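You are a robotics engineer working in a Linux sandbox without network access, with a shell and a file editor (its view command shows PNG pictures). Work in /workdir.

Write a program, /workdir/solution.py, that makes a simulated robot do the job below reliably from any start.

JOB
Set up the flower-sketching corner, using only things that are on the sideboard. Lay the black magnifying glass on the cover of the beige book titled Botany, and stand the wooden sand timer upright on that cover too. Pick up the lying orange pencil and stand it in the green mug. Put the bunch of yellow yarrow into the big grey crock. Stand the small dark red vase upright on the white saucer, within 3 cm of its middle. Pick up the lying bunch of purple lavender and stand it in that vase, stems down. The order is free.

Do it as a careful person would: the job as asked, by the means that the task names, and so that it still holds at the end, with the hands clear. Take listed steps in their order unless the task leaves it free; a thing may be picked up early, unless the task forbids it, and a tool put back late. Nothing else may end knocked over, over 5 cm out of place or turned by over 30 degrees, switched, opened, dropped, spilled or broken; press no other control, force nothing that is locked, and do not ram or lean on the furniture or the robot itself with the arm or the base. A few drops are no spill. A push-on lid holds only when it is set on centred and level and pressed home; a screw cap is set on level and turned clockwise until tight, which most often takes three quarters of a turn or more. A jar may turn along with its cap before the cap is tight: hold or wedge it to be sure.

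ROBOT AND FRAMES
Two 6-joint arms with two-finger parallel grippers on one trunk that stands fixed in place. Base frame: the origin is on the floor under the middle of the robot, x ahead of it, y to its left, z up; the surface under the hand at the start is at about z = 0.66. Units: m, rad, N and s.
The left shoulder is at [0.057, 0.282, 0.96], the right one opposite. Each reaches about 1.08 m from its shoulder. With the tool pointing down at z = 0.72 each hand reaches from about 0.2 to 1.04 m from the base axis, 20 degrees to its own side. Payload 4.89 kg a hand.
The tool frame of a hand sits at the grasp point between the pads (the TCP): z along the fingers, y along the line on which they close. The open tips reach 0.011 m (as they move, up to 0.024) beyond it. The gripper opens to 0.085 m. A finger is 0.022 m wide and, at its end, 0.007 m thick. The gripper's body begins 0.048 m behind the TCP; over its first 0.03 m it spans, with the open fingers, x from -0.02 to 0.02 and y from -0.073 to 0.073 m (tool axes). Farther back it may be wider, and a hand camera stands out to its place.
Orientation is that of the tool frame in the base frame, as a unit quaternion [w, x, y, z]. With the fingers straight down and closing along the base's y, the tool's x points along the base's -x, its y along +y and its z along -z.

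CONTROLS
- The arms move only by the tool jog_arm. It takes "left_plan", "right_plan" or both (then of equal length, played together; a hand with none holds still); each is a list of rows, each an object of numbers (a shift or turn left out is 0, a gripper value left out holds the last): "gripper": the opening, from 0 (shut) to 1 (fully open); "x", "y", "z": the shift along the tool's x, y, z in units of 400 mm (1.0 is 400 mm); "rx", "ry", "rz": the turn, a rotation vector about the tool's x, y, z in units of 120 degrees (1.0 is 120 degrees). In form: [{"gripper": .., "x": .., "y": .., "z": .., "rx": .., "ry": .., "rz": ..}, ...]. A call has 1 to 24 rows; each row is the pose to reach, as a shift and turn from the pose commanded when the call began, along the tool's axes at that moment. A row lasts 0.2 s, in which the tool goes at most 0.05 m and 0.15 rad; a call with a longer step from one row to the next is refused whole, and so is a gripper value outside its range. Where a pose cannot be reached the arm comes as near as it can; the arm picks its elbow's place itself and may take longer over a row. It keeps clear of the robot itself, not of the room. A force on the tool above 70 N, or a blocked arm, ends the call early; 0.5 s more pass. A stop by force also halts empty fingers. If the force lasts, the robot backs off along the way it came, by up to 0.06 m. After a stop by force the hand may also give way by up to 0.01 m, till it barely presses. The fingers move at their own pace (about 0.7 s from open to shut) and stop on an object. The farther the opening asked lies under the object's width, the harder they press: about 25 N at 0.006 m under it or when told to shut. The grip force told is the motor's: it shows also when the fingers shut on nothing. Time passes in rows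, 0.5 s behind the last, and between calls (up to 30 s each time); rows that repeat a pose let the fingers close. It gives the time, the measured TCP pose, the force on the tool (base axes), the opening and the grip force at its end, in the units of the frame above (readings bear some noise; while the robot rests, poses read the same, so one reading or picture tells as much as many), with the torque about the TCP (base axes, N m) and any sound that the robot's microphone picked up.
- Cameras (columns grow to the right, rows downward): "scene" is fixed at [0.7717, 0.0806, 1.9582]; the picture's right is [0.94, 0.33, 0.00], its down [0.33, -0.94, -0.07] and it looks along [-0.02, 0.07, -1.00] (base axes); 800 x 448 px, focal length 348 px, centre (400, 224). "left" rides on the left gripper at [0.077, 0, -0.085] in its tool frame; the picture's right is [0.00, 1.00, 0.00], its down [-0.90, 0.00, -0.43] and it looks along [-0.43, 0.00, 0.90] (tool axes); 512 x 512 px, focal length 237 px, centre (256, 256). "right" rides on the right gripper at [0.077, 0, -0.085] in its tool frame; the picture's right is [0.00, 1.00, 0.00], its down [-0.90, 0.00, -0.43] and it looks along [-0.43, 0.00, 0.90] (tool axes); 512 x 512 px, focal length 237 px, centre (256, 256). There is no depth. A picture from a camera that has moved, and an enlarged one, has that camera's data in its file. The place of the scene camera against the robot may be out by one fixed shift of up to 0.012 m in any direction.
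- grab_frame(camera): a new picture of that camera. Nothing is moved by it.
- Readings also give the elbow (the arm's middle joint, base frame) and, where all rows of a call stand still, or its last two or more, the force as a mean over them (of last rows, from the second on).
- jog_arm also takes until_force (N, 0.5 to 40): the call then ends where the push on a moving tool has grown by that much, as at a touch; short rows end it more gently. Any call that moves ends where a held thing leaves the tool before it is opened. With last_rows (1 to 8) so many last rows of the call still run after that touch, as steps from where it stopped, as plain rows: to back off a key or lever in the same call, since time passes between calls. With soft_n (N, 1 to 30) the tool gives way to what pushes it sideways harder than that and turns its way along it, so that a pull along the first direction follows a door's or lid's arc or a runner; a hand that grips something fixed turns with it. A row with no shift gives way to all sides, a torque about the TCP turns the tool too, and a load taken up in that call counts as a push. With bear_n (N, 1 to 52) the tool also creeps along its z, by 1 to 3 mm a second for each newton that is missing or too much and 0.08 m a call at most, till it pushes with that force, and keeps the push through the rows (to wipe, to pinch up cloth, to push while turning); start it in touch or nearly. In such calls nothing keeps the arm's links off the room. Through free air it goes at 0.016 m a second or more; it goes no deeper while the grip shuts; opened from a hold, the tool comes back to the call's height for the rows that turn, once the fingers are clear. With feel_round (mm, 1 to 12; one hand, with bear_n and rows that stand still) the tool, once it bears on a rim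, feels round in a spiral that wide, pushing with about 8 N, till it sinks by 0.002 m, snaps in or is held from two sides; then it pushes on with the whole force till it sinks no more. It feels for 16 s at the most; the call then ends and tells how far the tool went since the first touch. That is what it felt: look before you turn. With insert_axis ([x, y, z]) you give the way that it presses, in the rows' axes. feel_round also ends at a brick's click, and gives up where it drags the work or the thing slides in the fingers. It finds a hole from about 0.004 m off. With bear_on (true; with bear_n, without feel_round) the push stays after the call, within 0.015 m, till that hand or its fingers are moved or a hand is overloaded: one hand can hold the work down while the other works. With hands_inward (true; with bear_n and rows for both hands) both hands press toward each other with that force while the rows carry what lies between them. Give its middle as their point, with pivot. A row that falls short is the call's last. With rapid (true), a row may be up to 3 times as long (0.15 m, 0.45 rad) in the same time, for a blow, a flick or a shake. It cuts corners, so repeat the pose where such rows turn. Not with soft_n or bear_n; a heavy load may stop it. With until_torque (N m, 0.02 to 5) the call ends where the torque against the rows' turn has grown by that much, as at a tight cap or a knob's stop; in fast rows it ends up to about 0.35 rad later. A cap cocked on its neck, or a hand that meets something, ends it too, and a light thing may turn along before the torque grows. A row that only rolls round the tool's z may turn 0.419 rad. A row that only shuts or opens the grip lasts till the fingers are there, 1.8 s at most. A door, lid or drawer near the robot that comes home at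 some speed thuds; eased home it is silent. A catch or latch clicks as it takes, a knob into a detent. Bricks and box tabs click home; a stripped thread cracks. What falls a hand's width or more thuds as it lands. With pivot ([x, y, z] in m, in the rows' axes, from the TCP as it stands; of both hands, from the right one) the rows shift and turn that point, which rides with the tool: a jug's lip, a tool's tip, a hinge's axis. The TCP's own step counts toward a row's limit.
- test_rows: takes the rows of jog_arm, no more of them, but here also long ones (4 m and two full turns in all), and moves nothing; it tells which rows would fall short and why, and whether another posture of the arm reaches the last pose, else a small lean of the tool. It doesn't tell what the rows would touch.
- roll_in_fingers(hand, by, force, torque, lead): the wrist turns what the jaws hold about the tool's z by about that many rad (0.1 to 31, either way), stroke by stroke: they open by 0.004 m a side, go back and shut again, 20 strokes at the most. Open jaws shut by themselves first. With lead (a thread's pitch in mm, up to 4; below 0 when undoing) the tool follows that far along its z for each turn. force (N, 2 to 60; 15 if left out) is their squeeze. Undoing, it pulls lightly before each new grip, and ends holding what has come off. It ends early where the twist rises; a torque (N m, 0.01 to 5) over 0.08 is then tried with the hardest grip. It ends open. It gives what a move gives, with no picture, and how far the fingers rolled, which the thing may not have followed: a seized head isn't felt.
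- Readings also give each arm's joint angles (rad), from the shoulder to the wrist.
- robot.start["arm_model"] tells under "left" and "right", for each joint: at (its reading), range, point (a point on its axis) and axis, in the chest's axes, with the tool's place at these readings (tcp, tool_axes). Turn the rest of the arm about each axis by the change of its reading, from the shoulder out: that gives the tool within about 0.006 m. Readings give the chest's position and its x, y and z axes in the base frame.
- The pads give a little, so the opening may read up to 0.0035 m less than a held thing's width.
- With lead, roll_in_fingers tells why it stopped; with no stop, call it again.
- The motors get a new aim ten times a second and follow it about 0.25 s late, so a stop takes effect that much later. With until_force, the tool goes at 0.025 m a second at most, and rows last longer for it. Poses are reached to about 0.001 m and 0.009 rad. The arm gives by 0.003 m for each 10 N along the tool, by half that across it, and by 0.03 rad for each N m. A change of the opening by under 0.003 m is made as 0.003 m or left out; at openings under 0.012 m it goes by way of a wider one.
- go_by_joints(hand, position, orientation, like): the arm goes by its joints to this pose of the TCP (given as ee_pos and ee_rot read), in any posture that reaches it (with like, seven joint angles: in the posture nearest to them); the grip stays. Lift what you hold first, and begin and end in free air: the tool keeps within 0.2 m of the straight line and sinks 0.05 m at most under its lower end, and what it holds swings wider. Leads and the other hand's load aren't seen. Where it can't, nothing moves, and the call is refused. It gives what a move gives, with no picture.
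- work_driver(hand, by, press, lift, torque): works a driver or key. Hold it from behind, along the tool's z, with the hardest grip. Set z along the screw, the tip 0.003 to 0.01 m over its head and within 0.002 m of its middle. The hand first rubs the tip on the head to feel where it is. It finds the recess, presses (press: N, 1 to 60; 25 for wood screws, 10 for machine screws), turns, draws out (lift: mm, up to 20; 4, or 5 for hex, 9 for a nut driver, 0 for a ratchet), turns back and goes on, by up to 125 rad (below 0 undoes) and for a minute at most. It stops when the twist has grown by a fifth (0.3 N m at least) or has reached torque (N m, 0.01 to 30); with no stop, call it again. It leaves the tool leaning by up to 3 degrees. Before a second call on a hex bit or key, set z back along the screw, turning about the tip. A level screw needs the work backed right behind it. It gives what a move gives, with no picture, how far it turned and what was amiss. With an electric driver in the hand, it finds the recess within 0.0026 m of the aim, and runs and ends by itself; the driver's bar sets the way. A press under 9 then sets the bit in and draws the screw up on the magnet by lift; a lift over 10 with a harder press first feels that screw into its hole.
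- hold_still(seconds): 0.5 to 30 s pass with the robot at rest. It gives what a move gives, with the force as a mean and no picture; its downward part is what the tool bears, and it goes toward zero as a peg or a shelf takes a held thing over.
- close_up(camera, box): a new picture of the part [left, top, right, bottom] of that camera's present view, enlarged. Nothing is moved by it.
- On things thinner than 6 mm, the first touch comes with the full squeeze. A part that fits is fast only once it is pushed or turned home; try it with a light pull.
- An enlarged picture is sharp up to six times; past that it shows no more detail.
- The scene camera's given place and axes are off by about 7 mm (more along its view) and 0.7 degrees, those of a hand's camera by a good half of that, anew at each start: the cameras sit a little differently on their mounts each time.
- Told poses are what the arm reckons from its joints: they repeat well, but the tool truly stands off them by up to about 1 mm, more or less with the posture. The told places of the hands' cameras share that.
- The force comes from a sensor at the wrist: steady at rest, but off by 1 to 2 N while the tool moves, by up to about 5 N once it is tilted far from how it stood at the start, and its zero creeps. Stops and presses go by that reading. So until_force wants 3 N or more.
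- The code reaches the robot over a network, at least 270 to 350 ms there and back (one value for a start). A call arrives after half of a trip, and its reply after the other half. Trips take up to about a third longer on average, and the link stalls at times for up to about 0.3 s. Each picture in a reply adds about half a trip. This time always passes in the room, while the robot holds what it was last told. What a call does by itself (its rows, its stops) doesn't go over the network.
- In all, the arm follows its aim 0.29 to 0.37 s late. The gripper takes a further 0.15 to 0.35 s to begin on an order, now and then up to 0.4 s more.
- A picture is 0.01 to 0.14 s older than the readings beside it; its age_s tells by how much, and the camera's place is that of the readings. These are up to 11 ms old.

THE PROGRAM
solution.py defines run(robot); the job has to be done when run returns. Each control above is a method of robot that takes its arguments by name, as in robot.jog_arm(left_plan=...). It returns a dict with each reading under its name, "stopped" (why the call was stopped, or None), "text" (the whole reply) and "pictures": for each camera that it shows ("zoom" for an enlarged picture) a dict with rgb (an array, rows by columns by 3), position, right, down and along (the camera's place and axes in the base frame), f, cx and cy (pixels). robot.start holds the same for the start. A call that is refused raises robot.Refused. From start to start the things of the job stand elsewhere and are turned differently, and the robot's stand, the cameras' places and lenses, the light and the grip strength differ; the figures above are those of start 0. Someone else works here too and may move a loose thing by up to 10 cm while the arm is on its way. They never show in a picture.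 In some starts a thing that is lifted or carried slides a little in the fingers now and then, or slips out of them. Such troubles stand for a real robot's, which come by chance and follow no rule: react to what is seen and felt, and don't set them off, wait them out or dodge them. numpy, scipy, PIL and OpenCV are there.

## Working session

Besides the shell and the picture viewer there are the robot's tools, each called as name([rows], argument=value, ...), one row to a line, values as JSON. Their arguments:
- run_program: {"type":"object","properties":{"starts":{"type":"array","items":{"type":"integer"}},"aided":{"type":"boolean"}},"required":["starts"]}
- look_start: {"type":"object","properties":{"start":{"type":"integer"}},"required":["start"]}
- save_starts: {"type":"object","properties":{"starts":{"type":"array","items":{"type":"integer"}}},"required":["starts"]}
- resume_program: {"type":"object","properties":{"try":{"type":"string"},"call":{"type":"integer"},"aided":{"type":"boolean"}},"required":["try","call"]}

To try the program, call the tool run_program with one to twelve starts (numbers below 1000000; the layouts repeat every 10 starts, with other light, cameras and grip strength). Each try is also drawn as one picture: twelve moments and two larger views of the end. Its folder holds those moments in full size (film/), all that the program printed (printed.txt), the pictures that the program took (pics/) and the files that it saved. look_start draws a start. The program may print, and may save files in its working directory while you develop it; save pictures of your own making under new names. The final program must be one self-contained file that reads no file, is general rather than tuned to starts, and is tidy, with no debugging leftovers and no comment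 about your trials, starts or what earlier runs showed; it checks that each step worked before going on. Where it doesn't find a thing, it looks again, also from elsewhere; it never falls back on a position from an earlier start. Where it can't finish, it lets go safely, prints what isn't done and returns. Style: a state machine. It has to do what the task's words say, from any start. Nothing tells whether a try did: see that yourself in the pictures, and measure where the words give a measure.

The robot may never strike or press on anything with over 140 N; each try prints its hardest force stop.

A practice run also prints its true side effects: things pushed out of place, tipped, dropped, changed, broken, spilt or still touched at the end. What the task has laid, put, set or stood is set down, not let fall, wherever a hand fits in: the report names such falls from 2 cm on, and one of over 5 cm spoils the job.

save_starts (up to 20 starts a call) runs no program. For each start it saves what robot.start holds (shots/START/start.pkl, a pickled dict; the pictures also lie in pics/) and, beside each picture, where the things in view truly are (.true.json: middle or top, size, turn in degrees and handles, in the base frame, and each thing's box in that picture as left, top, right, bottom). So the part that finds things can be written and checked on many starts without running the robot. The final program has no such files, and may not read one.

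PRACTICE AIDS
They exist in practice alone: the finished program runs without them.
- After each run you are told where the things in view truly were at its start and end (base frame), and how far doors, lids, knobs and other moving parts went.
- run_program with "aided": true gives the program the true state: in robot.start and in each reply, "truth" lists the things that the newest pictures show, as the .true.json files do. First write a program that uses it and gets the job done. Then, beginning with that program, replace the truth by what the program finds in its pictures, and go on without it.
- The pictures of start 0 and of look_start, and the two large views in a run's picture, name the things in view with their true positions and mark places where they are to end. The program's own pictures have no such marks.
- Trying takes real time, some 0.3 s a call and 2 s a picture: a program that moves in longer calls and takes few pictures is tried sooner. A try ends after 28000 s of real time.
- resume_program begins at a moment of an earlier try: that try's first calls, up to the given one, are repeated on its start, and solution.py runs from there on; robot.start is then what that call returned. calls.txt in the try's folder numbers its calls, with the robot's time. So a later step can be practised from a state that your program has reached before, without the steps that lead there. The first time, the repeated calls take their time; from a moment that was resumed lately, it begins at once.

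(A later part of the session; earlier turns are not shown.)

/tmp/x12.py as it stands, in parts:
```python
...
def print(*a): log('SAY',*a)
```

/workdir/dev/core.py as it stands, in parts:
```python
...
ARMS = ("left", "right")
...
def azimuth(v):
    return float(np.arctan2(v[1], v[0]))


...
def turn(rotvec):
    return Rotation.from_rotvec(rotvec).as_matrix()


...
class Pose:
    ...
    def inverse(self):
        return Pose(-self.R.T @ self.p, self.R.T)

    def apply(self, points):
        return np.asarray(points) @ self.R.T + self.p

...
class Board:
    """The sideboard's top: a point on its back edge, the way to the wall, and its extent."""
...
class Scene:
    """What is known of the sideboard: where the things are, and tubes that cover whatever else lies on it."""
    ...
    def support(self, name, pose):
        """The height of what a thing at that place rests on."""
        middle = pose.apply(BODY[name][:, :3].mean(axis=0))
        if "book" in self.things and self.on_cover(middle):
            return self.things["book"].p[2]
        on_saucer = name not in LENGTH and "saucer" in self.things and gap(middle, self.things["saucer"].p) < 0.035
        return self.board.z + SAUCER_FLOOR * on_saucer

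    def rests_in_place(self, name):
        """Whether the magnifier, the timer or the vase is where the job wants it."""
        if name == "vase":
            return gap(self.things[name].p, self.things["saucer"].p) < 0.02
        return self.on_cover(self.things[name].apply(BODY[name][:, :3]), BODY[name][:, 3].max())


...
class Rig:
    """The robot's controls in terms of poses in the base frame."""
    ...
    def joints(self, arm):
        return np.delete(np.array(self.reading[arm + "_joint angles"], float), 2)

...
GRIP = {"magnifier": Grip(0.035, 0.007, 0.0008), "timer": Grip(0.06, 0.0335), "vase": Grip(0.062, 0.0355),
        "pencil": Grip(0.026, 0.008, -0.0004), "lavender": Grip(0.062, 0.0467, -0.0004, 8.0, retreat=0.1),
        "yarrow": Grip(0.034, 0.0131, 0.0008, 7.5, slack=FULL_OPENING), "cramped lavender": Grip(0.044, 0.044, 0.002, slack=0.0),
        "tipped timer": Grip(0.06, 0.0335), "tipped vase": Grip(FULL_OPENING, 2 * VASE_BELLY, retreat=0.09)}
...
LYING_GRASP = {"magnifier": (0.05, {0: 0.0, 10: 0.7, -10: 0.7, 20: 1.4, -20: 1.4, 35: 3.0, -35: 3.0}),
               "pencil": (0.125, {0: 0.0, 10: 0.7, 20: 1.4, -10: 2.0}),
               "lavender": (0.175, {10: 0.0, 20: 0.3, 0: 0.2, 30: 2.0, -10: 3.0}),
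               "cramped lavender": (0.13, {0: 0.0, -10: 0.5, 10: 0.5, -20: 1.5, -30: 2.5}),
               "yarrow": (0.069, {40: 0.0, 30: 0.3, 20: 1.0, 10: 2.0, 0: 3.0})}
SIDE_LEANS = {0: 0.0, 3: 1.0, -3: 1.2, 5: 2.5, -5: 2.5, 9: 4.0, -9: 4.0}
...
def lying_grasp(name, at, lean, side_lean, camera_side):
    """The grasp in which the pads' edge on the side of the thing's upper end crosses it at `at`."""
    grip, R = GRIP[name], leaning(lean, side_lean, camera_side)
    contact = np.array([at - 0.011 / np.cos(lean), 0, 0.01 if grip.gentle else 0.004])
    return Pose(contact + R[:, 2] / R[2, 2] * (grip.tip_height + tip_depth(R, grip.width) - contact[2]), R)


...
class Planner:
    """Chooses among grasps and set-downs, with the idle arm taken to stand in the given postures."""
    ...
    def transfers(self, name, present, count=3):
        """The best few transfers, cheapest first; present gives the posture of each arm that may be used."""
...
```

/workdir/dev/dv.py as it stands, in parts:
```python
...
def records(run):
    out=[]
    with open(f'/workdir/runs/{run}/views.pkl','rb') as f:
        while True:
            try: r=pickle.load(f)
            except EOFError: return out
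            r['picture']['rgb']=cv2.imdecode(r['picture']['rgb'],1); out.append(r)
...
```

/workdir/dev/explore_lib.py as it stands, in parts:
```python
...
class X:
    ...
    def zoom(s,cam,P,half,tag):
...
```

```bash
cd /workdir; grep -n "def transfers" -B3 -A48 src/20_plan.py; grep -n "def grasps" -A42 src/*.py | cut -d- -f3- | cut -c1-170; grep -n '"magnifier"' src/*.py | cut -c1-220
python - <<'E'
import glob,cv2,numpy as np
rows=[]
for s in [224]+list(range(240,250)):
    d=f'runs/091_start{s}'
    z=sorted(glob.glob(d+'/pics/*zoom.png'))[-3:]
    f=sorted(glob.glob(d+'/film/*.png'))[-1]
    ims=[cv2.resize(cv2.imread(f),(428,240))]+[cv2.resize(cv2.imread(p),(240,240)) for p in z]
    r=np.hstack(ims); cv2.putText(r,str(s),(5,25),0,0.8,(0,255,255),2); rows.append(r)
cv2.imwrite('/tmp/m091a.png',np.vstack(rows[:6])); cv2.imwrite('/tmp/m091b.png',np.vstack(rows[6:]))
E
```

```text
src/60_grasp.py:68:def grasps(name):
    """Tool poses in the thing's frame, each with a cost."""
    if name in UPRIGHT:
        return list(tipped_grasps(name))
    if name in ("timer", "vase"):
        height = {"timer": TIMER_HEIGHT - 0.006, "vase": VASE_HEIGHT - 0.004}[name]
        return [(1.5 * abs(lean), Pose(height * UP, turn(yaw * UP) @ turn(lean * Y_AXIS) @ axes(-UP, X_AXIS)))
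                for lean in np.radians([0, 20, -20, 40, -40]) for yaw in YAWS]
    at, leans = LYING_GRASP[name]
    flipped = {"lavender": 2.5, "yarrow": 1.0}.get(name, 0.0)
    side_leans = [0] if name == "lavender" else SIDE_LEANS      # its flat heads slide out of pads that are not level
    return [(leans[lean] + SIDE_LEANS[aside] + flipped * (side > 0), lying_grasp(name, at, *np.radians([lean, aside]), side))
            for lean, aside, side in product(leans, side_leans, (1, -1)) if name != "yarrow" or side * lean < 15]


def stood(name, foot, yaw, lean):
    """The pose of a lying thing that is stood with its lower end at foot, leaning away from the hand."""
    R = turn(yaw * UP) @ turn((lean - np.pi / 2) * Y_AXIS)
    return Pose(foot - AXIS_HEIGHT[name] * R[:, 2], R)


def places(name, arm, scene):
    """Poses in which the thing is let go in its place, each with a cost."""
    holder = scene.things[HOLDER[name]]
    if HOLDER[name] == "book":
        middle = np.array([(LENS_TO_END - LENS_RADIUS) / 2 if name == "magnifier" else 0, 0, 0])
        spots = [(20 * (abs(x) + abs(y) - 0.035), holder.apply([x, y, 0])) for x in (0, -0.02, 0.02) for y in (-0.035, 0.035, -0.055, 0.055)]
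        poses = [(cost, Pose(spot, turn(yaw * UP)) @ Pose(-middle, np.eye(3))) for cost, spot in spots for yaw in YAWS]
        return [(cost + 25 * abs(pose.R @ middle @ holder.R[:, 1]), pose) for cost, pose in poses
                if scene.on_cover(pose.apply(BODY[name][:, :3]), BODY[name][:, 3].max() + 0.012)]
    if name == "vase":
        return [(0.0, Pose(holder.p + SAUCER_FLOOR * UP, turn(yaw * UP))) for yaw in YAWS]
    if name == "pencil":
        return [(abs(lean - 0.3), stood(name, holder.p + MUG_FLOOR * UP - 0.04 * lean * heading(yaw), yaw, lean))
                for lean in (0.3, 0.15, 0.0) for yaw in YAWS]
    if name == "lavender":
        return [(1 + SIDE[arm] * np.sin(yaw), stood(name, holder.p + VASE_FLOOR * UP, yaw, 0.0)) for yaw in YAWS]
    # The hand does not fit into the crock. The yarrow goes in as deep as can be, with its heads short of the middle,
    # since it slides off the finger tips as they open.
    return [(100 * (0.05 - depth) + 10 * (lean - 0.1),
             stood(name, holder.p + (CROCK_HEIGHT - depth) * UP - (HEADS[0] * np.sin(lean) + 0.02) * heading(yaw), yaw, lean))
            for yaw in YAWS for lean in (0.1, 0.2) for depth in (0.05, 0.04)]

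src/35_things.py:19:    "magnifier": [(*(0.018 * heading(a)[:2]), 0.004, 0.007) for a in np.arange(0, 6.2, 0.7)]
src/35_things.py:40:HOLDER = {"magnifier": "book", "timer": "book", "yarrow": "crock", "vase": "saucer", "lavender": "vase", "pencil": "mug"}
src/35_things.py:41:WORDS = {"magnifier": "the magnifying glass lies on the book", "timer": "the sand timer stands on the book",
src/40_find.py:181:    "magnifier": Looks([Cue(dark_line, 0.005, ring(LENS_RADIUS - 0.0015, 0.002), 0.005),
src/60_grasp.py:25:GRIP = {"magnifier": Grip(0.035, 0.007, 0.0008), "timer": Grip(0.06, 0.0335), "vase": Grip(0.062, 0.0355),
src/60_grasp.py:30:LYING_GRASP = {"magnifier": (0.05, {0: 0.0, 10: 0.7, -10: 0.7, 20: 1.4, -20: 1.4, 35: 3.0, -35: 3.0}),
src/60_grasp.py:93:        middle = np.array([(LENS_TO_END - LENS_RADIUS) / 2 if name == "magnifier" else 0, 0, 0])
```

View /tmp/m091a.png

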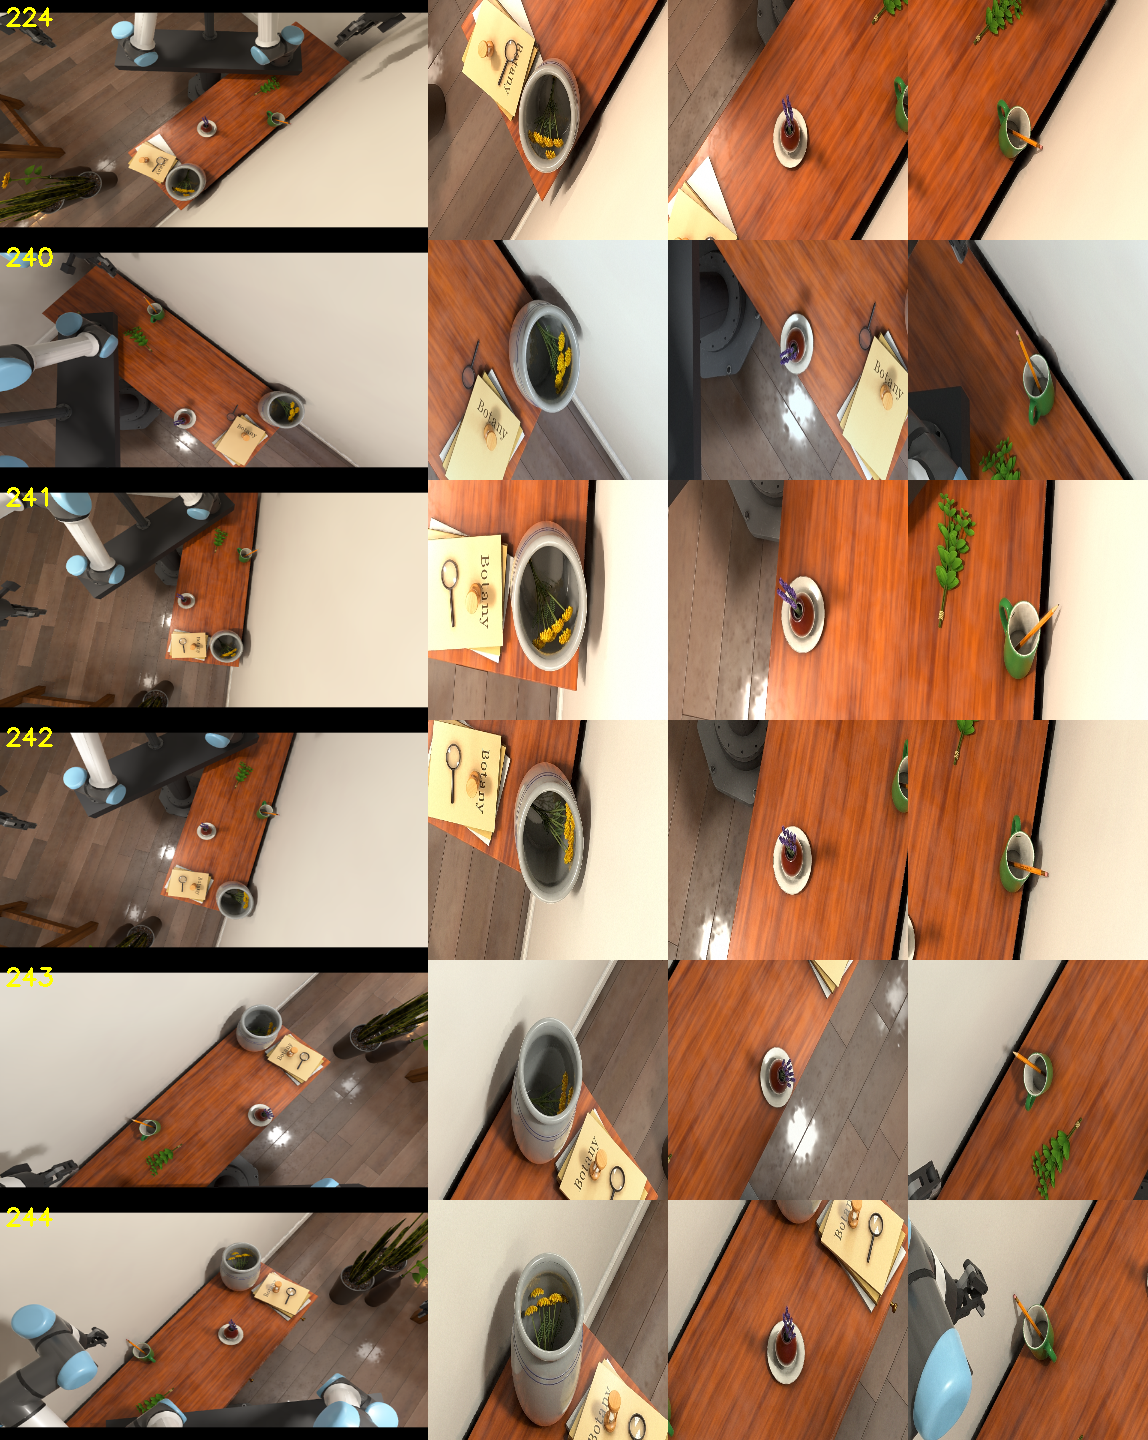

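View /tmp/m091b.png

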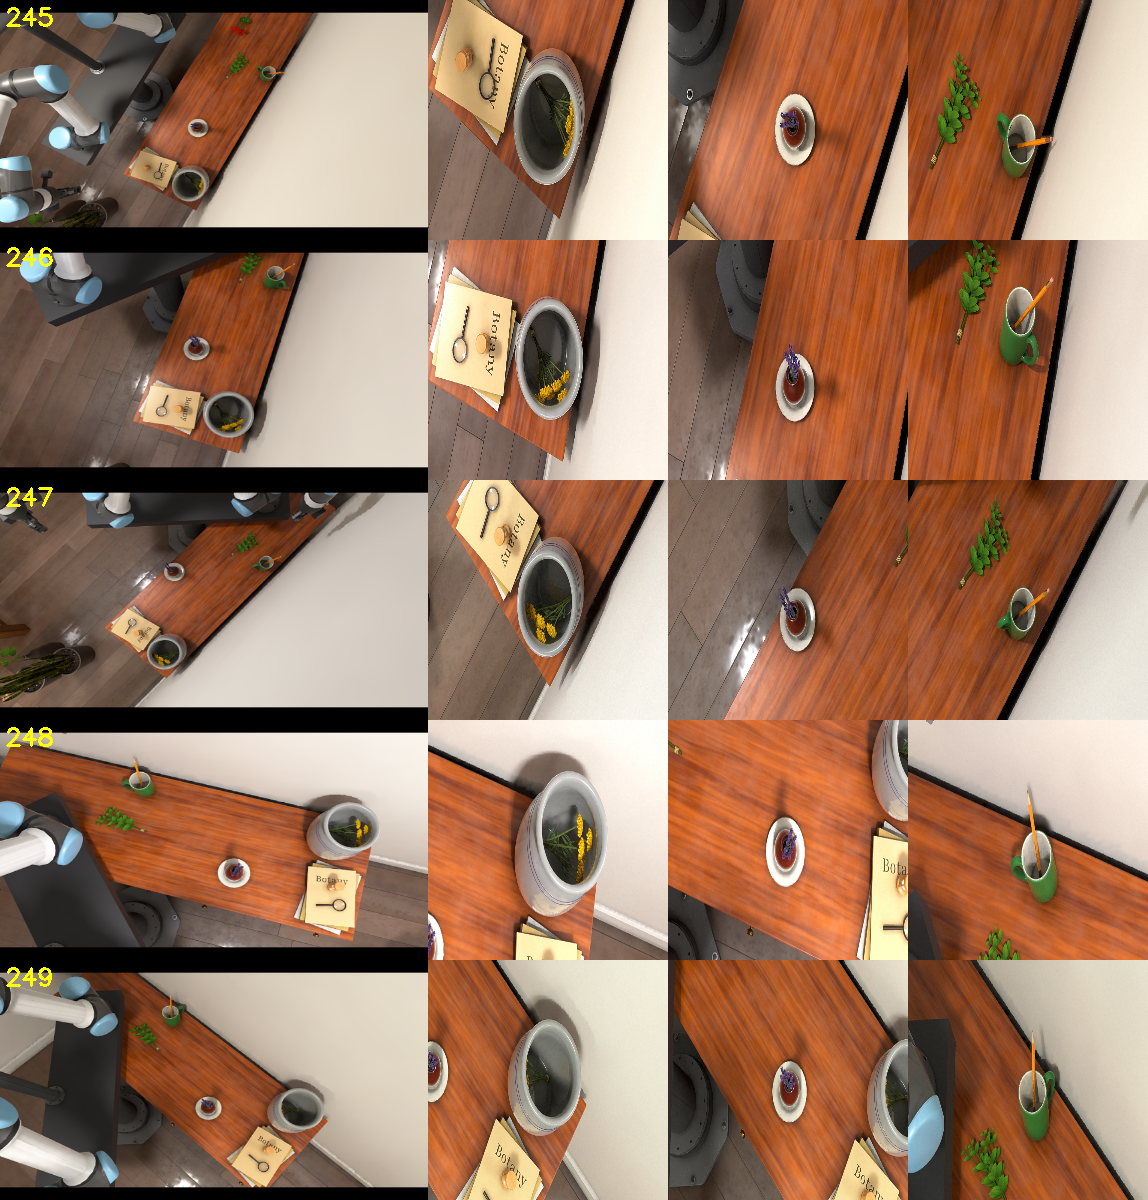

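View /workdir/runs/091_start240/pics/053_zoom.png

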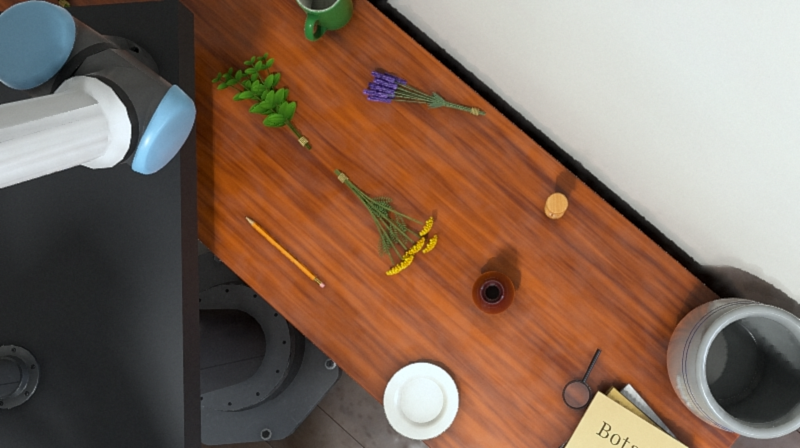

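```bash
cd /workdir; grep -n "def transfers(" -A52 src/*.py | cut -d- -f3- | cut -c1-170; grep -n '"book"' src/35_things.py src/20_plan.py src/60_grasp.py| cut -c1-200; sed -n 20,66p src/60_grasp.py
cat > /tmp/y11.py <<'E'
import sys,os
os.environ['OMP_NUM_THREADS']='1'; os.environ['OPENBLAS_NUM_THREADS']='1'
src=open('/tmp/w1.py').read().split("if __name__")[0]; exec(src)
import core as M, time
run='084_start150'
R=records(run); n=[k for k,r in enumerate(R) if r['state']!='survey'][0]; b,cl=pickle.load(open(f'/workdir/runs/{run}/scene.pkl','rb'))
class Rb: start=R[n-1]['reading']
park={a:Rig(Rb).joints(a) for a in ARMS}
r=[r for r in R if r['state']=='approach'][0]
th={k:M.Pose(*v) for k,v in r['things'].items()}
print({k:(v.p.round(3),round(np.degrees(M.azimuth(v.R[:,0])))) for k,v in th.items()})
m=th['magnifier']; mid=np.array([0.772,0.004,m.p[2]]); Rt=M.turn(np.radians(4)*M.UP)
th['magnifier']=M.Pose(np.array([0.753,-0.08,m.p[2]])+Rt@(m.p-mid),Rt@m.R)
sc=M.Scene(M.Board(**b),th,cl,set())
print('support',sc.support('magnifier',th['magnifier']),m.p[2],sc.rests_in_place('magnifier'))
t=time.time();T=M.Planner(sc,park).transfers('magnifier',park); print([(x.arm,round(x.cost,1)) for x in T],time.time()-t)
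E
python /tmp/y11.py
```

```text
src/60_grasp.py:189:    def transfers(self, name, present, count=3):
        """The best few transfers, cheapest first; present gives the posture of each arm that may be used."""
        thing, grip = self.scene.things[name], GRIP[name]
        frames = [thing, thing @ PENCIL_REVERSED] if name == "pencil" else [thing]
        options = [(cost, frame, grasp) for frame in frames for cost, grasp in grasps(name)]
        poses = [frame @ grasp for _, frame, grasp in options]
        ranked = []
        for arm in present:
            for flip in (1, -1):
                q = joints_for(arm, poses, flip)
                room = self.space(arm, grip.opening, self.beneath(name)).room(q, touching=True)
                cost = strain(q, room) + 0.12 * np.abs(q - present[arm]).sum(axis=1) + (flip * present[arm][4] < 0)
                ranked += [(options[k][0] + cost[k], arm, flip, k) for k in np.flatnonzero(room > 0.002)]
        found, tried = [], {}
        for cost, arm, flip, k in sorted(ranked):
            tried[arm, flip] = tried.get((arm, flip), 0) + 1
            if len(found) >= count and cost > sorted(t.cost for t in found)[count - 1] or tried[arm, flip] > 12:
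                continue
            transfer = self._complete(name, arm, flip, cost, *options[k][1:])
            found += [transfer] if transfer else []
        return sorted(found, key=lambda transfer: transfer.cost)[:count]

    def _complete(self, name, arm, flip, cost, thing, grasp):
        pose, grip, without = thing @ grasp, GRIP[name], self.beneath(name)
        q_in, room_in = self.space(arm, grip.opening, without).track(pose.line_to(pose.backed(HOVER), 0.02), flip, True)
        q_up, room_up = self.space(arm, grip.width, without).track(pose.line_to(pose.shifted(LIFT * UP), 0.02), flip, True)
        set_down = self.set_down if name in HOLDER else self.put_back if name in UPRIGHT else self.slide
        down = set_down(name, arm, grasp, q_up[-1]) if min(room_in, room_up) > 0.002 else None
        return down and Transfer(name, arm, cost + down.cost, thing, grasp, q_in[-1], down)

    def _spaces(self, name, arm, grasp, without):
        """The space of the hand as it opens, and as it carries the thing."""
        opened = self.space(arm, GRIP[name].parting, [name] + ["book"] * ("book" in without))
        return opened, self.space(arm, GRIP[name].width, [name, *without], load_of(name, grasp))

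    @staticmethod
    def _holders(name):
        """What the carried thing comes to touch; the yarrow has to pass the crock's rim."""
        return [] if name == "yarrow" else [HOLDER[name], HOLDER.get(HOLDER[name])]

    @staticmethod
    def _ranked(arm, options, spaces, start):
        """The best of the tool poses (cost, pose) at which the hand has room, in the wrist posture of start."""
        q = joints_for(arm, [pose for _, pose in options], np.sign(start[4]))
        rough = np.array([cost for cost, _ in options]) + 0.2 * np.abs(q - start).sum(axis=1)
        usable = np.flatnonzero(~np.isnan(rough))
        if not len(usable):
            return []
        chain = arm_chain(arm, q[usable])
        room = np.min([space.hand_room(chain["p"], chain["R"], True)[0] for space in spaces], axis=0)
        costs = rough[usable] + strain(q[usable], room)
        return [(costs[k], options[usable[k]][1]) for k in np.argsort(costs) if room[k] > 0.002][:25]

src/35_things.py:40:HOLDER = {"magnifier": "book", "timer": "book", "yarrow": "crock", "vase": "saucer", "lavender": "vase", "pencil": "mug"}
src/35_things.py:51:    if name == "book":
src/35_things.py:81:        return bool((np.abs(self.things["book"].inverse().apply(points)[..., :2]) < BOOK_SIZE / 2 - border).all())
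src/35_things.py:86:        if "book" in self.things and self.on_cover(middle):
src/35_things.py:87:            return self.things["book"].p[2]
src/60_grasp.py:92:    if HOLDER[name] == "book":
src/60_grasp.py:187:        return [name, "book"] if abs(height - BOOK_TOP) < 0.005 else [name]
src/60_grasp.py:221:        opened = self.space(arm, GRIP[name].parting, [name] + ["book"] * ("book" in without))
    @property
    def parting(self):
        return min(self.width + self.slack, FULL_OPENING)


GRIP = {"magnifier": Grip(0.035, 0.007, 0.0008), "timer": Grip(0.06, 0.0335), "vase": Grip(0.062, 0.0355),
        "pencil": Grip(0.026, 0.008, -0.0004), "lavender": Grip(0.062, 0.0467, -0.0004, 8.0, retreat=0.1),
        "yarrow": Grip(0.034, 0.0131, 0.0008, 7.5, slack=FULL_OPENING), "cramped lavender": Grip(0.044, 0.044, 0.002, slack=0.0),
        "tipped timer": Grip(0.06, 0.0335), "tipped vase": Grip(FULL_OPENING, 2 * VASE_BELLY, retreat=0.09)}
# Where along a lying thing the pads go, and the cost of each lean of the tool toward its upper end (degrees).
LYING_GRASP = {"magnifier": (0.05, {0: 0.0, 10: 0.7, -10: 0.7, 20: 1.4, -20: 1.4, 35: 3.0, -35: 3.0}),
               "pencil": (0.125, {0: 0.0, 10: 0.7, 20: 1.4, -10: 2.0}),
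               "lavender": (0.175, {10: 0.0, 20: 0.3, 0: 0.2, 30: 2.0, -10: 3.0}),
               "cramped lavender": (0.13, {0: 0.0, -10: 0.5, 10: 0.5, -20: 1.5, -30: 2.5}),
               "yarrow": (0.069, {40: 0.0, 30: 0.3, 20: 1.0, 10: 2.0, 0: 3.0})}
SIDE_LEANS = {0: 0.0, 3: 1.0, -3: 1.2, 5: 2.5, -5: 2.5, 9: 4.0, -9: 4.0}
HOVER, LIFT = 0.11, 0.07
PENCIL_REVERSED = Pose(LENGTH["pencil"] * X_AXIS, turn(np.pi * UP))
YAWS = np.radians(np.arange(0, 360, 15))


def tip_depth(R, opening):
    """How far the lowest edge of the finger tips lies below the TCP."""
    return -R[2, 2] * finger_reach(opening) + 0.011 * abs(R[2, 0]) + (opening / 2 + 0.006) * abs(R[2, 1])


def leaning(lean, side_lean, camera_side):
    """The axes of a tool over a lying thing, which leans toward that thing's upper end and to its side."""
    return turn(side_lean * X_AXIS) @ axes(-np.cos(lean) * UP - np.sin(lean) * X_AXIS, camera_side * X_AXIS)


def lying_grasp(name, at, lean, side_lean, camera_side):
    """The grasp in which the pads' edge on the side of the thing's upper end crosses it at `at`."""
    grip, R = GRIP[name], leaning(lean, side_lean, camera_side)
    contact = np.array([at - 0.011 / np.cos(lean), 0, 0.01 if grip.gentle else 0.004])
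    return Pose(contact + R[:, 2] / R[2, 2] * (grip.tip_height + tip_depth(R, grip.width) - contact[2]), R)


def tipped_grasps(name):
    """The timer is taken by a plate and the vase by its belly, best with the tool leaning toward their upper end."""
    grip, heights = GRIP[name], {"tipped timer": {TIMER_HEIGHT - 0.006: 0.0, 0.006: 3.0}, "tipped vase": {0.043: 0.0}}[name]
    for height, lean, aside, side in product(heights, (45, 35, 55, 20, 0, -20, -35), (0, 8, -8, 18, -18, 30, -30), (1, -1)):
        spot, R = UPRIGHT[name].apply(height * UP), leaning(*np.radians([lean, aside]), side)
        back = max(max(tip_depth(R, grip.opening), tip_depth(R, grip.width)) + 0.002 - spot[2], 0.0) / -R[2, 2]
        if back < 0.015:
            yield heights[height] + abs(lean - 45) / 20 + abs(aside) / 8, Pose(spot, R).backed(back)

{'book': (array([ 0.772, -0.237,  0.7  ]), -36), 'crock': (array([ 0.968, -0.069,  0.66 ]), 0), 'saucer': (array([ 0.488, -0.093,  0.66 ]), 0), 'vase': (array([0.614, 0.067, 0.66 ]), 0), 'mug': (array([0.369, 0.574, 0.66 ]), -111), 'timer': (array([0.725, 0.197, 0.66 ]), 0), 'yarrow': (array([0.365, 0.289, 0.66 ]), -48), 'lavender': (array([0.621, 0.365, 0.66 ]), 160), 'pencil': (array([0.215, 0.223, 0.66 ]), -45), 'magnifier': (array([ 0.753, -0.019,  0.66 ]), 54)}
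support 0.66 0.66 False
[] 0.04224538803100586
```

```bash
cd /workdir; sed -n 8,60p src/35_things.py | cut -c1-190; grep -n "LENS_TO_END *=\|LENS_TO_END," src/*.py | head -3; sed -n 1,96p src/20_plan.py | cut -c1-170
cat >> /tmp/y11.py <<'E'
print(th['magnifier'].p, th['book'].inverse().apply(th['magnifier'].apply(np.array([[0,0,0],[0.04,0,0],[0.075,0,0]]))))
for at in (0.05,0.06,0.07,0.08):
  for op in (0.035,0.026,0.02):
    M.LYING_GRASP['magnifier']=(at,M.LYING_GRASP['magnifier'][1]); M.GRIP['magnifier']=M.replace(M.GRIP['magnifier'],opening=op)
    T=M.Planner(sc,park).transfers('magnifier',park); print(at,op,[(x.arm,round(x.cost,1)) for x in T])
E
python /tmp/y11.py
```

```text
MUG_HEIGHT, MUG_RIM, MUG_FLOOR = 0.095, 0.039, 0.007
VASE_HEIGHT, VASE_LIP, VASE_BELLY, VASE_FLOOR = 0.111, 0.0178, 0.034, 0.005
TIMER_HEIGHT, TIMER_RADIUS = 0.081, 0.017
SAUCER_HEIGHT, SAUCER_RADIUS, SAUCER_FLOOR = 0.018, 0.06, 0.007
LENS_RADIUS, LENS_TO_END = 0.023, 0.081
LENGTH = {"pencil": 0.178, "lavender": 0.207, "yarrow": 0.21}
LEANING_RADIUS = {"pencil": 0.075, "lavender": 0.055, "yarrow": 0.07}
AXIS_HEIGHT = {"pencil": 0.0035, "lavender": 0.008, "yarrow": 0.012}
HEADS = np.array([0.193, -0.005, 0.02])     # the middle of the yarrow's flower heads

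BODY = {name: np.array(balls, float) for name, balls in {
    "magnifier": [(*(0.018 * heading(a)[:2]), 0.004, 0.007) for a in np.arange(0, 6.2, 0.7)]
                 + [(x, 0, 0.004, 0.005) for x in np.arange(0.03, 0.08, 0.012)],
    "timer": [(0, 0, z, 0.02) for z in (0.018, 0.04, 0.063)],
    "vase": [(0, 0, 0.035, 0.035), (0, 0, 0.06, 0.026), (0, 0, 0.094, 0.02)],
    "pencil": [(x, 0, 0.0035, 0.0045) for x in np.linspace(0.004, 0.174, 12)],
    "lavender": [(x, 0, 0.008, 0.007) for x in (0.006, 0.02, 0.034, 0.048)]
                + [(x, 0, 0.012, 0.013) for x in (0.07, 0.09, 0.11, 0.13)]
                + [(x, y, 0.013, 0.014) for x in (0.155, 0.175, 0.195) for y in (-0.012, 0.012)],
    "yarrow": [(x, 0, 0.01, 0.008) for x in (0.007, 0.022, 0.037, 0.052)]
              + [(x, y * x, 0.016, 0.012) for x in (0.08, 0.11, 0.14, 0.165) for y in (-0.14, 0.14)]
              + [(0.193, y, 0.019, 0.018) for y in np.linspace(-0.041, 0.041, 5)],
}.items()}

# A thing that cannot be taken to its place as it lies counts as a kind of its own, and is first moved to a free spot:
# a timer or a vase that has fallen over (UPRIGHT gives its standing frame), and lavender with no room round its heads.
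AWKWARD = {"timer": "tipped timer", "vase": "tipped vase", "lavender": "cramped lavender"}
UPRIGHT = {"tipped timer": Pose(TIMER_RADIUS * UP, turn(np.pi / 2 * Y_AXIS)),
           "tipped vase": Pose(0.044 * UP, turn(np.radians(104) * Y_AXIS))}
BODY.update({kind: np.column_stack([UPRIGHT[kind].apply(BODY[name][:, :3]), BODY[name][:, 3]]) if kind in UPRIGHT else BODY[name]
             for name, kind in AWKWARD.items()})

HOLDER = {"magnifier": "book", "timer": "book", "yarrow": "crock", "vase": "saucer", "lavender": "vase", "pencil": "mug"}
WORDS = {"magnifier": "the magnifying glass lies on the book", "timer": "the sand timer stands on the book",
         "yarrow": "the yarrow is in the crock", "vase": "the vase stands on the saucer",
         "lavender": "the lavender stands in the vase", "pencil": "the pencil stands in the mug"}


def tubes_of(name, pose):
    """Upright tubes (x, y, inner radius, outer radius, top) that cover a thing."""
    x, y, z = pose.p
    if name in BODY:
        return [(*c[:2], -1, r, c[2] + r) for c, r in zip(pose.apply(BODY[name][:, :3]), BODY[name][:, 3])]
    if name == "book":
        spots = pose.apply([(a, b, 0) for a in (-0.05, 0.05) for b in (-0.075, 0, 0.075)])
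        return [(*spot[:2], -1, 0.06, z) for spot in spots]
    return {"crock": [(x, y, CROCK_MOUTH - 0.003, 0.1, z + CROCK_HEIGHT + 0.002)],
            "saucer": [(x, y, -1, SAUCER_RADIUS, z + SAUCER_HEIGHT)],
            "mug": [(x, y, MUG_RIM - 0.006, MUG_RIM + 0.002, z + MUG_HEIGHT)]
                   + [(*pose.apply([out, 0, 0])[:2], -1, 0.016, z + 0.085) for out in (0.052, 0.064)]}[name]


@dataclass
src/35_things.py:12:LENS_RADIUS, LENS_TO_END = 0.023, 0.081
src/40_find.py:182:                        Cue(dark_line, 0.005, bar(LENS_RADIUS, LENS_TO_END, 0.004), 0.005)], 0.42, 0.062, 0.029, 360),
# ---------------------------------------------------------------- free space

@dataclass
class Board:
    """The sideboard's top: a point on its back edge, the way to the wall, and its extent."""
    origin: np.ndarray
    inward: np.ndarray
    depth: float
    ends: tuple
    z: float

    @property
    def along(self):
        return np.cross(UP, self.inward)

    def local(self, points):
        offset = np.asarray(points)[..., :2] - self.origin[:2]
        return offset @ self.along[:2], offset @ self.inward[:2]

    def point(self, u, v, height=0.0):
        return at_height(self.origin + u * self.along + v * self.inward, self.z + height)

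    def inset(self, points):
        """How far points lie inside the top's edges."""
        u, v = self.local(points)
        return np.min([u - self.ends[0], self.ends[1] - u, v + self.depth, -v], axis=0)


WALL_GAP = 0.024            # between the sideboard's back edge and the wall


class Space:
    """Tells how much room one arm, with what it holds, has in given postures.

    Obstacles are upright tubes (x, y, inner radius, outer radius, top); solid ones have a negative inner radius.
    """

    def __init__(self, board, tubes, arm, other_q, opening, load=None):
        self.board, self.arm = board, arm
        self.tubes = np.reshape(tubes, (-1, 5))
        fingers, hand = finger_balls(opening), hand_balls(opening)
        load = np.zeros((0, 4)) if load is None else load
        self.tool = np.vstack([hand, fingers, load])
        self.body = len(hand)
        self.other, self.other_radii = arm_balls(other(arm), other_q, 0.07)
        self.other_radii[:LINK_BALLS] += 0.015

    def clearance(self, centres, radii):
        """Each ball's distance from the wall and the things on the sideboard."""
        room = WALL_GAP - self.board.local(centres)[1] - radii
        if len(self.tubes):
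            x, y, inner, outer, top = self.tubes.T
            low = centres[..., 2] - radii < top.max() + 0.06
            near = centres[low]
            out = np.hypot(near[:, :1] - x, near[:, 1:2] - y)
            aside, above = np.maximum(out - outer, inner - out), near[:, 2:] - top
            distance = np.hypot(np.maximum(aside, 0), np.maximum(above, 0)) + np.minimum(np.maximum(aside, above), 0)
            room[low] = np.minimum(room[low], distance.min(axis=1) - np.broadcast_to(radii, low.shape)[low])
        return room

    @staticmethod
    def _apart(a, a_radii, b, b_radii):
        square = (a ** 2).sum(-1)[..., None] + (b ** 2).sum(-1)[..., None, :] - 2 * a @ np.swapaxes(b, -1, -2)
        return (np.sqrt(np.maximum(square, 0)) - a_radii[:, None] - b_radii).min(axis=(-1, -2))

    def hand_room(self, p, R, touching=False):
        """Room of the hand alone. When touching, the pads and the load may meet the top."""
        centres, radii = np.einsum("nij,mj->nmi", R, self.tool[:, :3]) + p[:, None], self.tool[:, 3]
        height = centres[..., 2] - radii - self.board.z
        height = height[:, :self.body] + 0.006 if touching else height
        room = np.minimum(self.clearance(centres, radii), beam_distance(centres) - radii - 0.01)
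        return np.minimum(room.min(axis=1), height.min(axis=1)), centres

    def room(self, q, touching=False):
        """The least distance from anything, for each row of joint angles."""
        q = np.atleast_2d(q)
        valid = ~np.isnan(q).any(axis=1)
        result = np.full(len(q), -1.0)
        if not valid.any():
            return result
        chain = arm_chain(self.arm, q[valid])
        room, tool = self.hand_room(chain["p"], chain["R"], touching)
        links, radii = link_balls(self.arm, chain)
        moving, sizes = links[:, BASE_BALLS:], radii[BASE_BALLS:]
        outer = np.concatenate([links[:, MID_BALLS + 4:], tool], axis=1)
        outer_radii = np.concatenate([radii[MID_BALLS + 4:], self.tool[:, 3]])
        result[valid] = np.min([
            room, self.clearance(moving, sizes).min(axis=1) - 0.008,
            (moving[..., 2] - sizes).min(axis=1) - self.board.z - 0.01,
            (beam_distance(moving) - sizes).min(axis=1) - 0.01,
            self._apart(outer, outer_radii, links[:, :INNER_BALLS], radii[:INNER_BALLS]) - 0.005,
            self._apart(tool, self.tool[:, 3], links[:, INNER_BALLS:MID_BALLS], radii[INNER_BALLS:MID_BALLS]),
            self._apart(moving, sizes, self.other, self.other_radii) - 0.012,
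            self._apart(tool, self.tool[:, 3], self.other, self.other_radii) - 0.008], axis=0)
        return result

{'book': (array([ 0.772, -0.237,  0.7  ]), -36), 'crock': (array([ 0.968, -0.069,  0.66 ]), 0), 'saucer': (array([ 0.488, -0.093,  0.66 ]), 0), 'vase': (array([0.614, 0.067, 0.66 ]), 0), 'mug': (array([0.369, 0.574, 0.66 ]), -111), 'timer': (array([0.725, 0.197, 0.66 ]), 0), 'yarrow': (array([0.365, 0.289, 0.66 ]), -48), 'lavender': (array([0.621, 0.365, 0.66 ]), 160), 'pencil': (array([0.215, 0.223, 0.66 ]), -45), 'magnifier': (array([ 0.753, -0.019,  0.66 ]), 54)}
support 0.66 0.66 False
[] 0.04109764099121094
[ 0.7355 -0.1045  0.66  ] [[-0.1067  0.0858 -0.04  ]
 [-0.1095  0.1257 -0.04  ]
 [-0.1121  0.1606 -0.04  ]]
0.05 0.035 []
0.05 0.026 []
0.05 0.02 []
0.06 0.035 [('right', np.float64(4.5)), ('right', np.float64(4.8)), ('right', np.float64(5.1))]
0.06 0.026 [('right', np.float64(3.6)), ('right', np.float64(4.1)), ('right', np.float64(4.4))]
0.06 0.02 [('right', np.float64(3.6)), ('right', np.float64(4.0)), ('right', np.float64(4.3))]
0.07 0.035 [('right', np.float64(2.9)), ('right', np.float64(3.1)), ('right', np.float64(3.2))]
0.07 0.026 [('right', np.float64(2.8)), ('right', np.float64(3.1)), ('right', np.float64(3.1))]
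0.07 0.02 [('right', np.float64(2.7)), ('right', np.float64(3.0)), ('right', np.float64(3.1))]
0.08 0.035 [('right', np.float64(2.3)), ('right', np.float64(2.5)), ('right', np.float64(2.6))]
0.08 0.026 [('right', np.float64(2.2)), ('right', np.float64(2.5)), ('right', np.float64(2.6))]
0.08 0.02 [('right', np.float64(2.1)), ('right', np.float64(2.4)), ('right', np.float64(2.5))]
```

```bash
cd /workdir; python - <<'E'
s=open('src/60_grasp.py').read()
old='''    return [(leans[lean] + SIDE_LEANS[aside] + flipped * (side > 0), lying_grasp(name, at, *np.radians([lean, aside]), side))
            for lean, aside, side in product(leans, side_leans, (1, -1)) if name != "yarrow" or side * lean < 15]
'''
new='''    spots = {at: 0.0, at + 0.02: 5.0} if name == "magnifier" else {at: 0.0}     # with its lens hemmed in, it is taken farther out
    return [(spots[spot] + leans[lean] + SIDE_LEANS[aside] + flipped * (side > 0),
             lying_grasp(name, spot, *np.radians([lean, aside]), side))
            for spot, lean, aside, side in product(spots, leans, side_leans, (1, -1)) if name != "yarrow" or side * lean < 15]
'''
assert old in s; open('src/60_grasp.py','w').write(s.replace(old,new))
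E
bash dev/mk.sh; sed -i '/^print(th\[.magnifier/,$d' /tmp/y11.py; cat >> /tmp/y11.py <<'E'
th['magnifier']=m; sc=M.Scene(M.Board(**b),th,cl,set()); print([(x.arm,round(x.cost,1)) for x in M.Planner(sc,park).transfers('magnifier',park)])
E
python /tmp/y11.py | tail -2 && cp dev/core.py solution.py && cp solution.py /tmp/final_092.py; diff /tmp/final_091.py solution.py
```

```text
[('right', np.float64(7.9)), ('right', np.float64(8.1)), ('right', np.float64(8.2))] 0.33188509941101074
[('right', np.float64(1.3)), ('right', np.float64(1.7)), ('right', np.float64(1.9))]
1370,1371c1370,1373
<     return [(leans[lean] + SIDE_LEANS[aside] + flipped * (side > 0), lying_grasp(name, at, *np.radians([lean, aside]), side))
<             for lean, aside, side in product(leans, side_leans, (1, -1)) if name != "yarrow" or side * lean < 15]
---
>     spots = {at: 0.0, at + 0.02: 5.0} if name == "magnifier" else {at: 0.0}     # with its lens hemmed in, it is taken farther out
>     return [(spots[spot] + leans[lean] + SIDE_LEANS[aside] + flipped * (side > 0),
>              lying_grasp(name, spot, *np.radians([lean, aside]), side))
>             for spot, lean, aside, side in product(spots, leans, side_leans, (1, -1)) if name != "yarrow" or side * lean < 15]
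```

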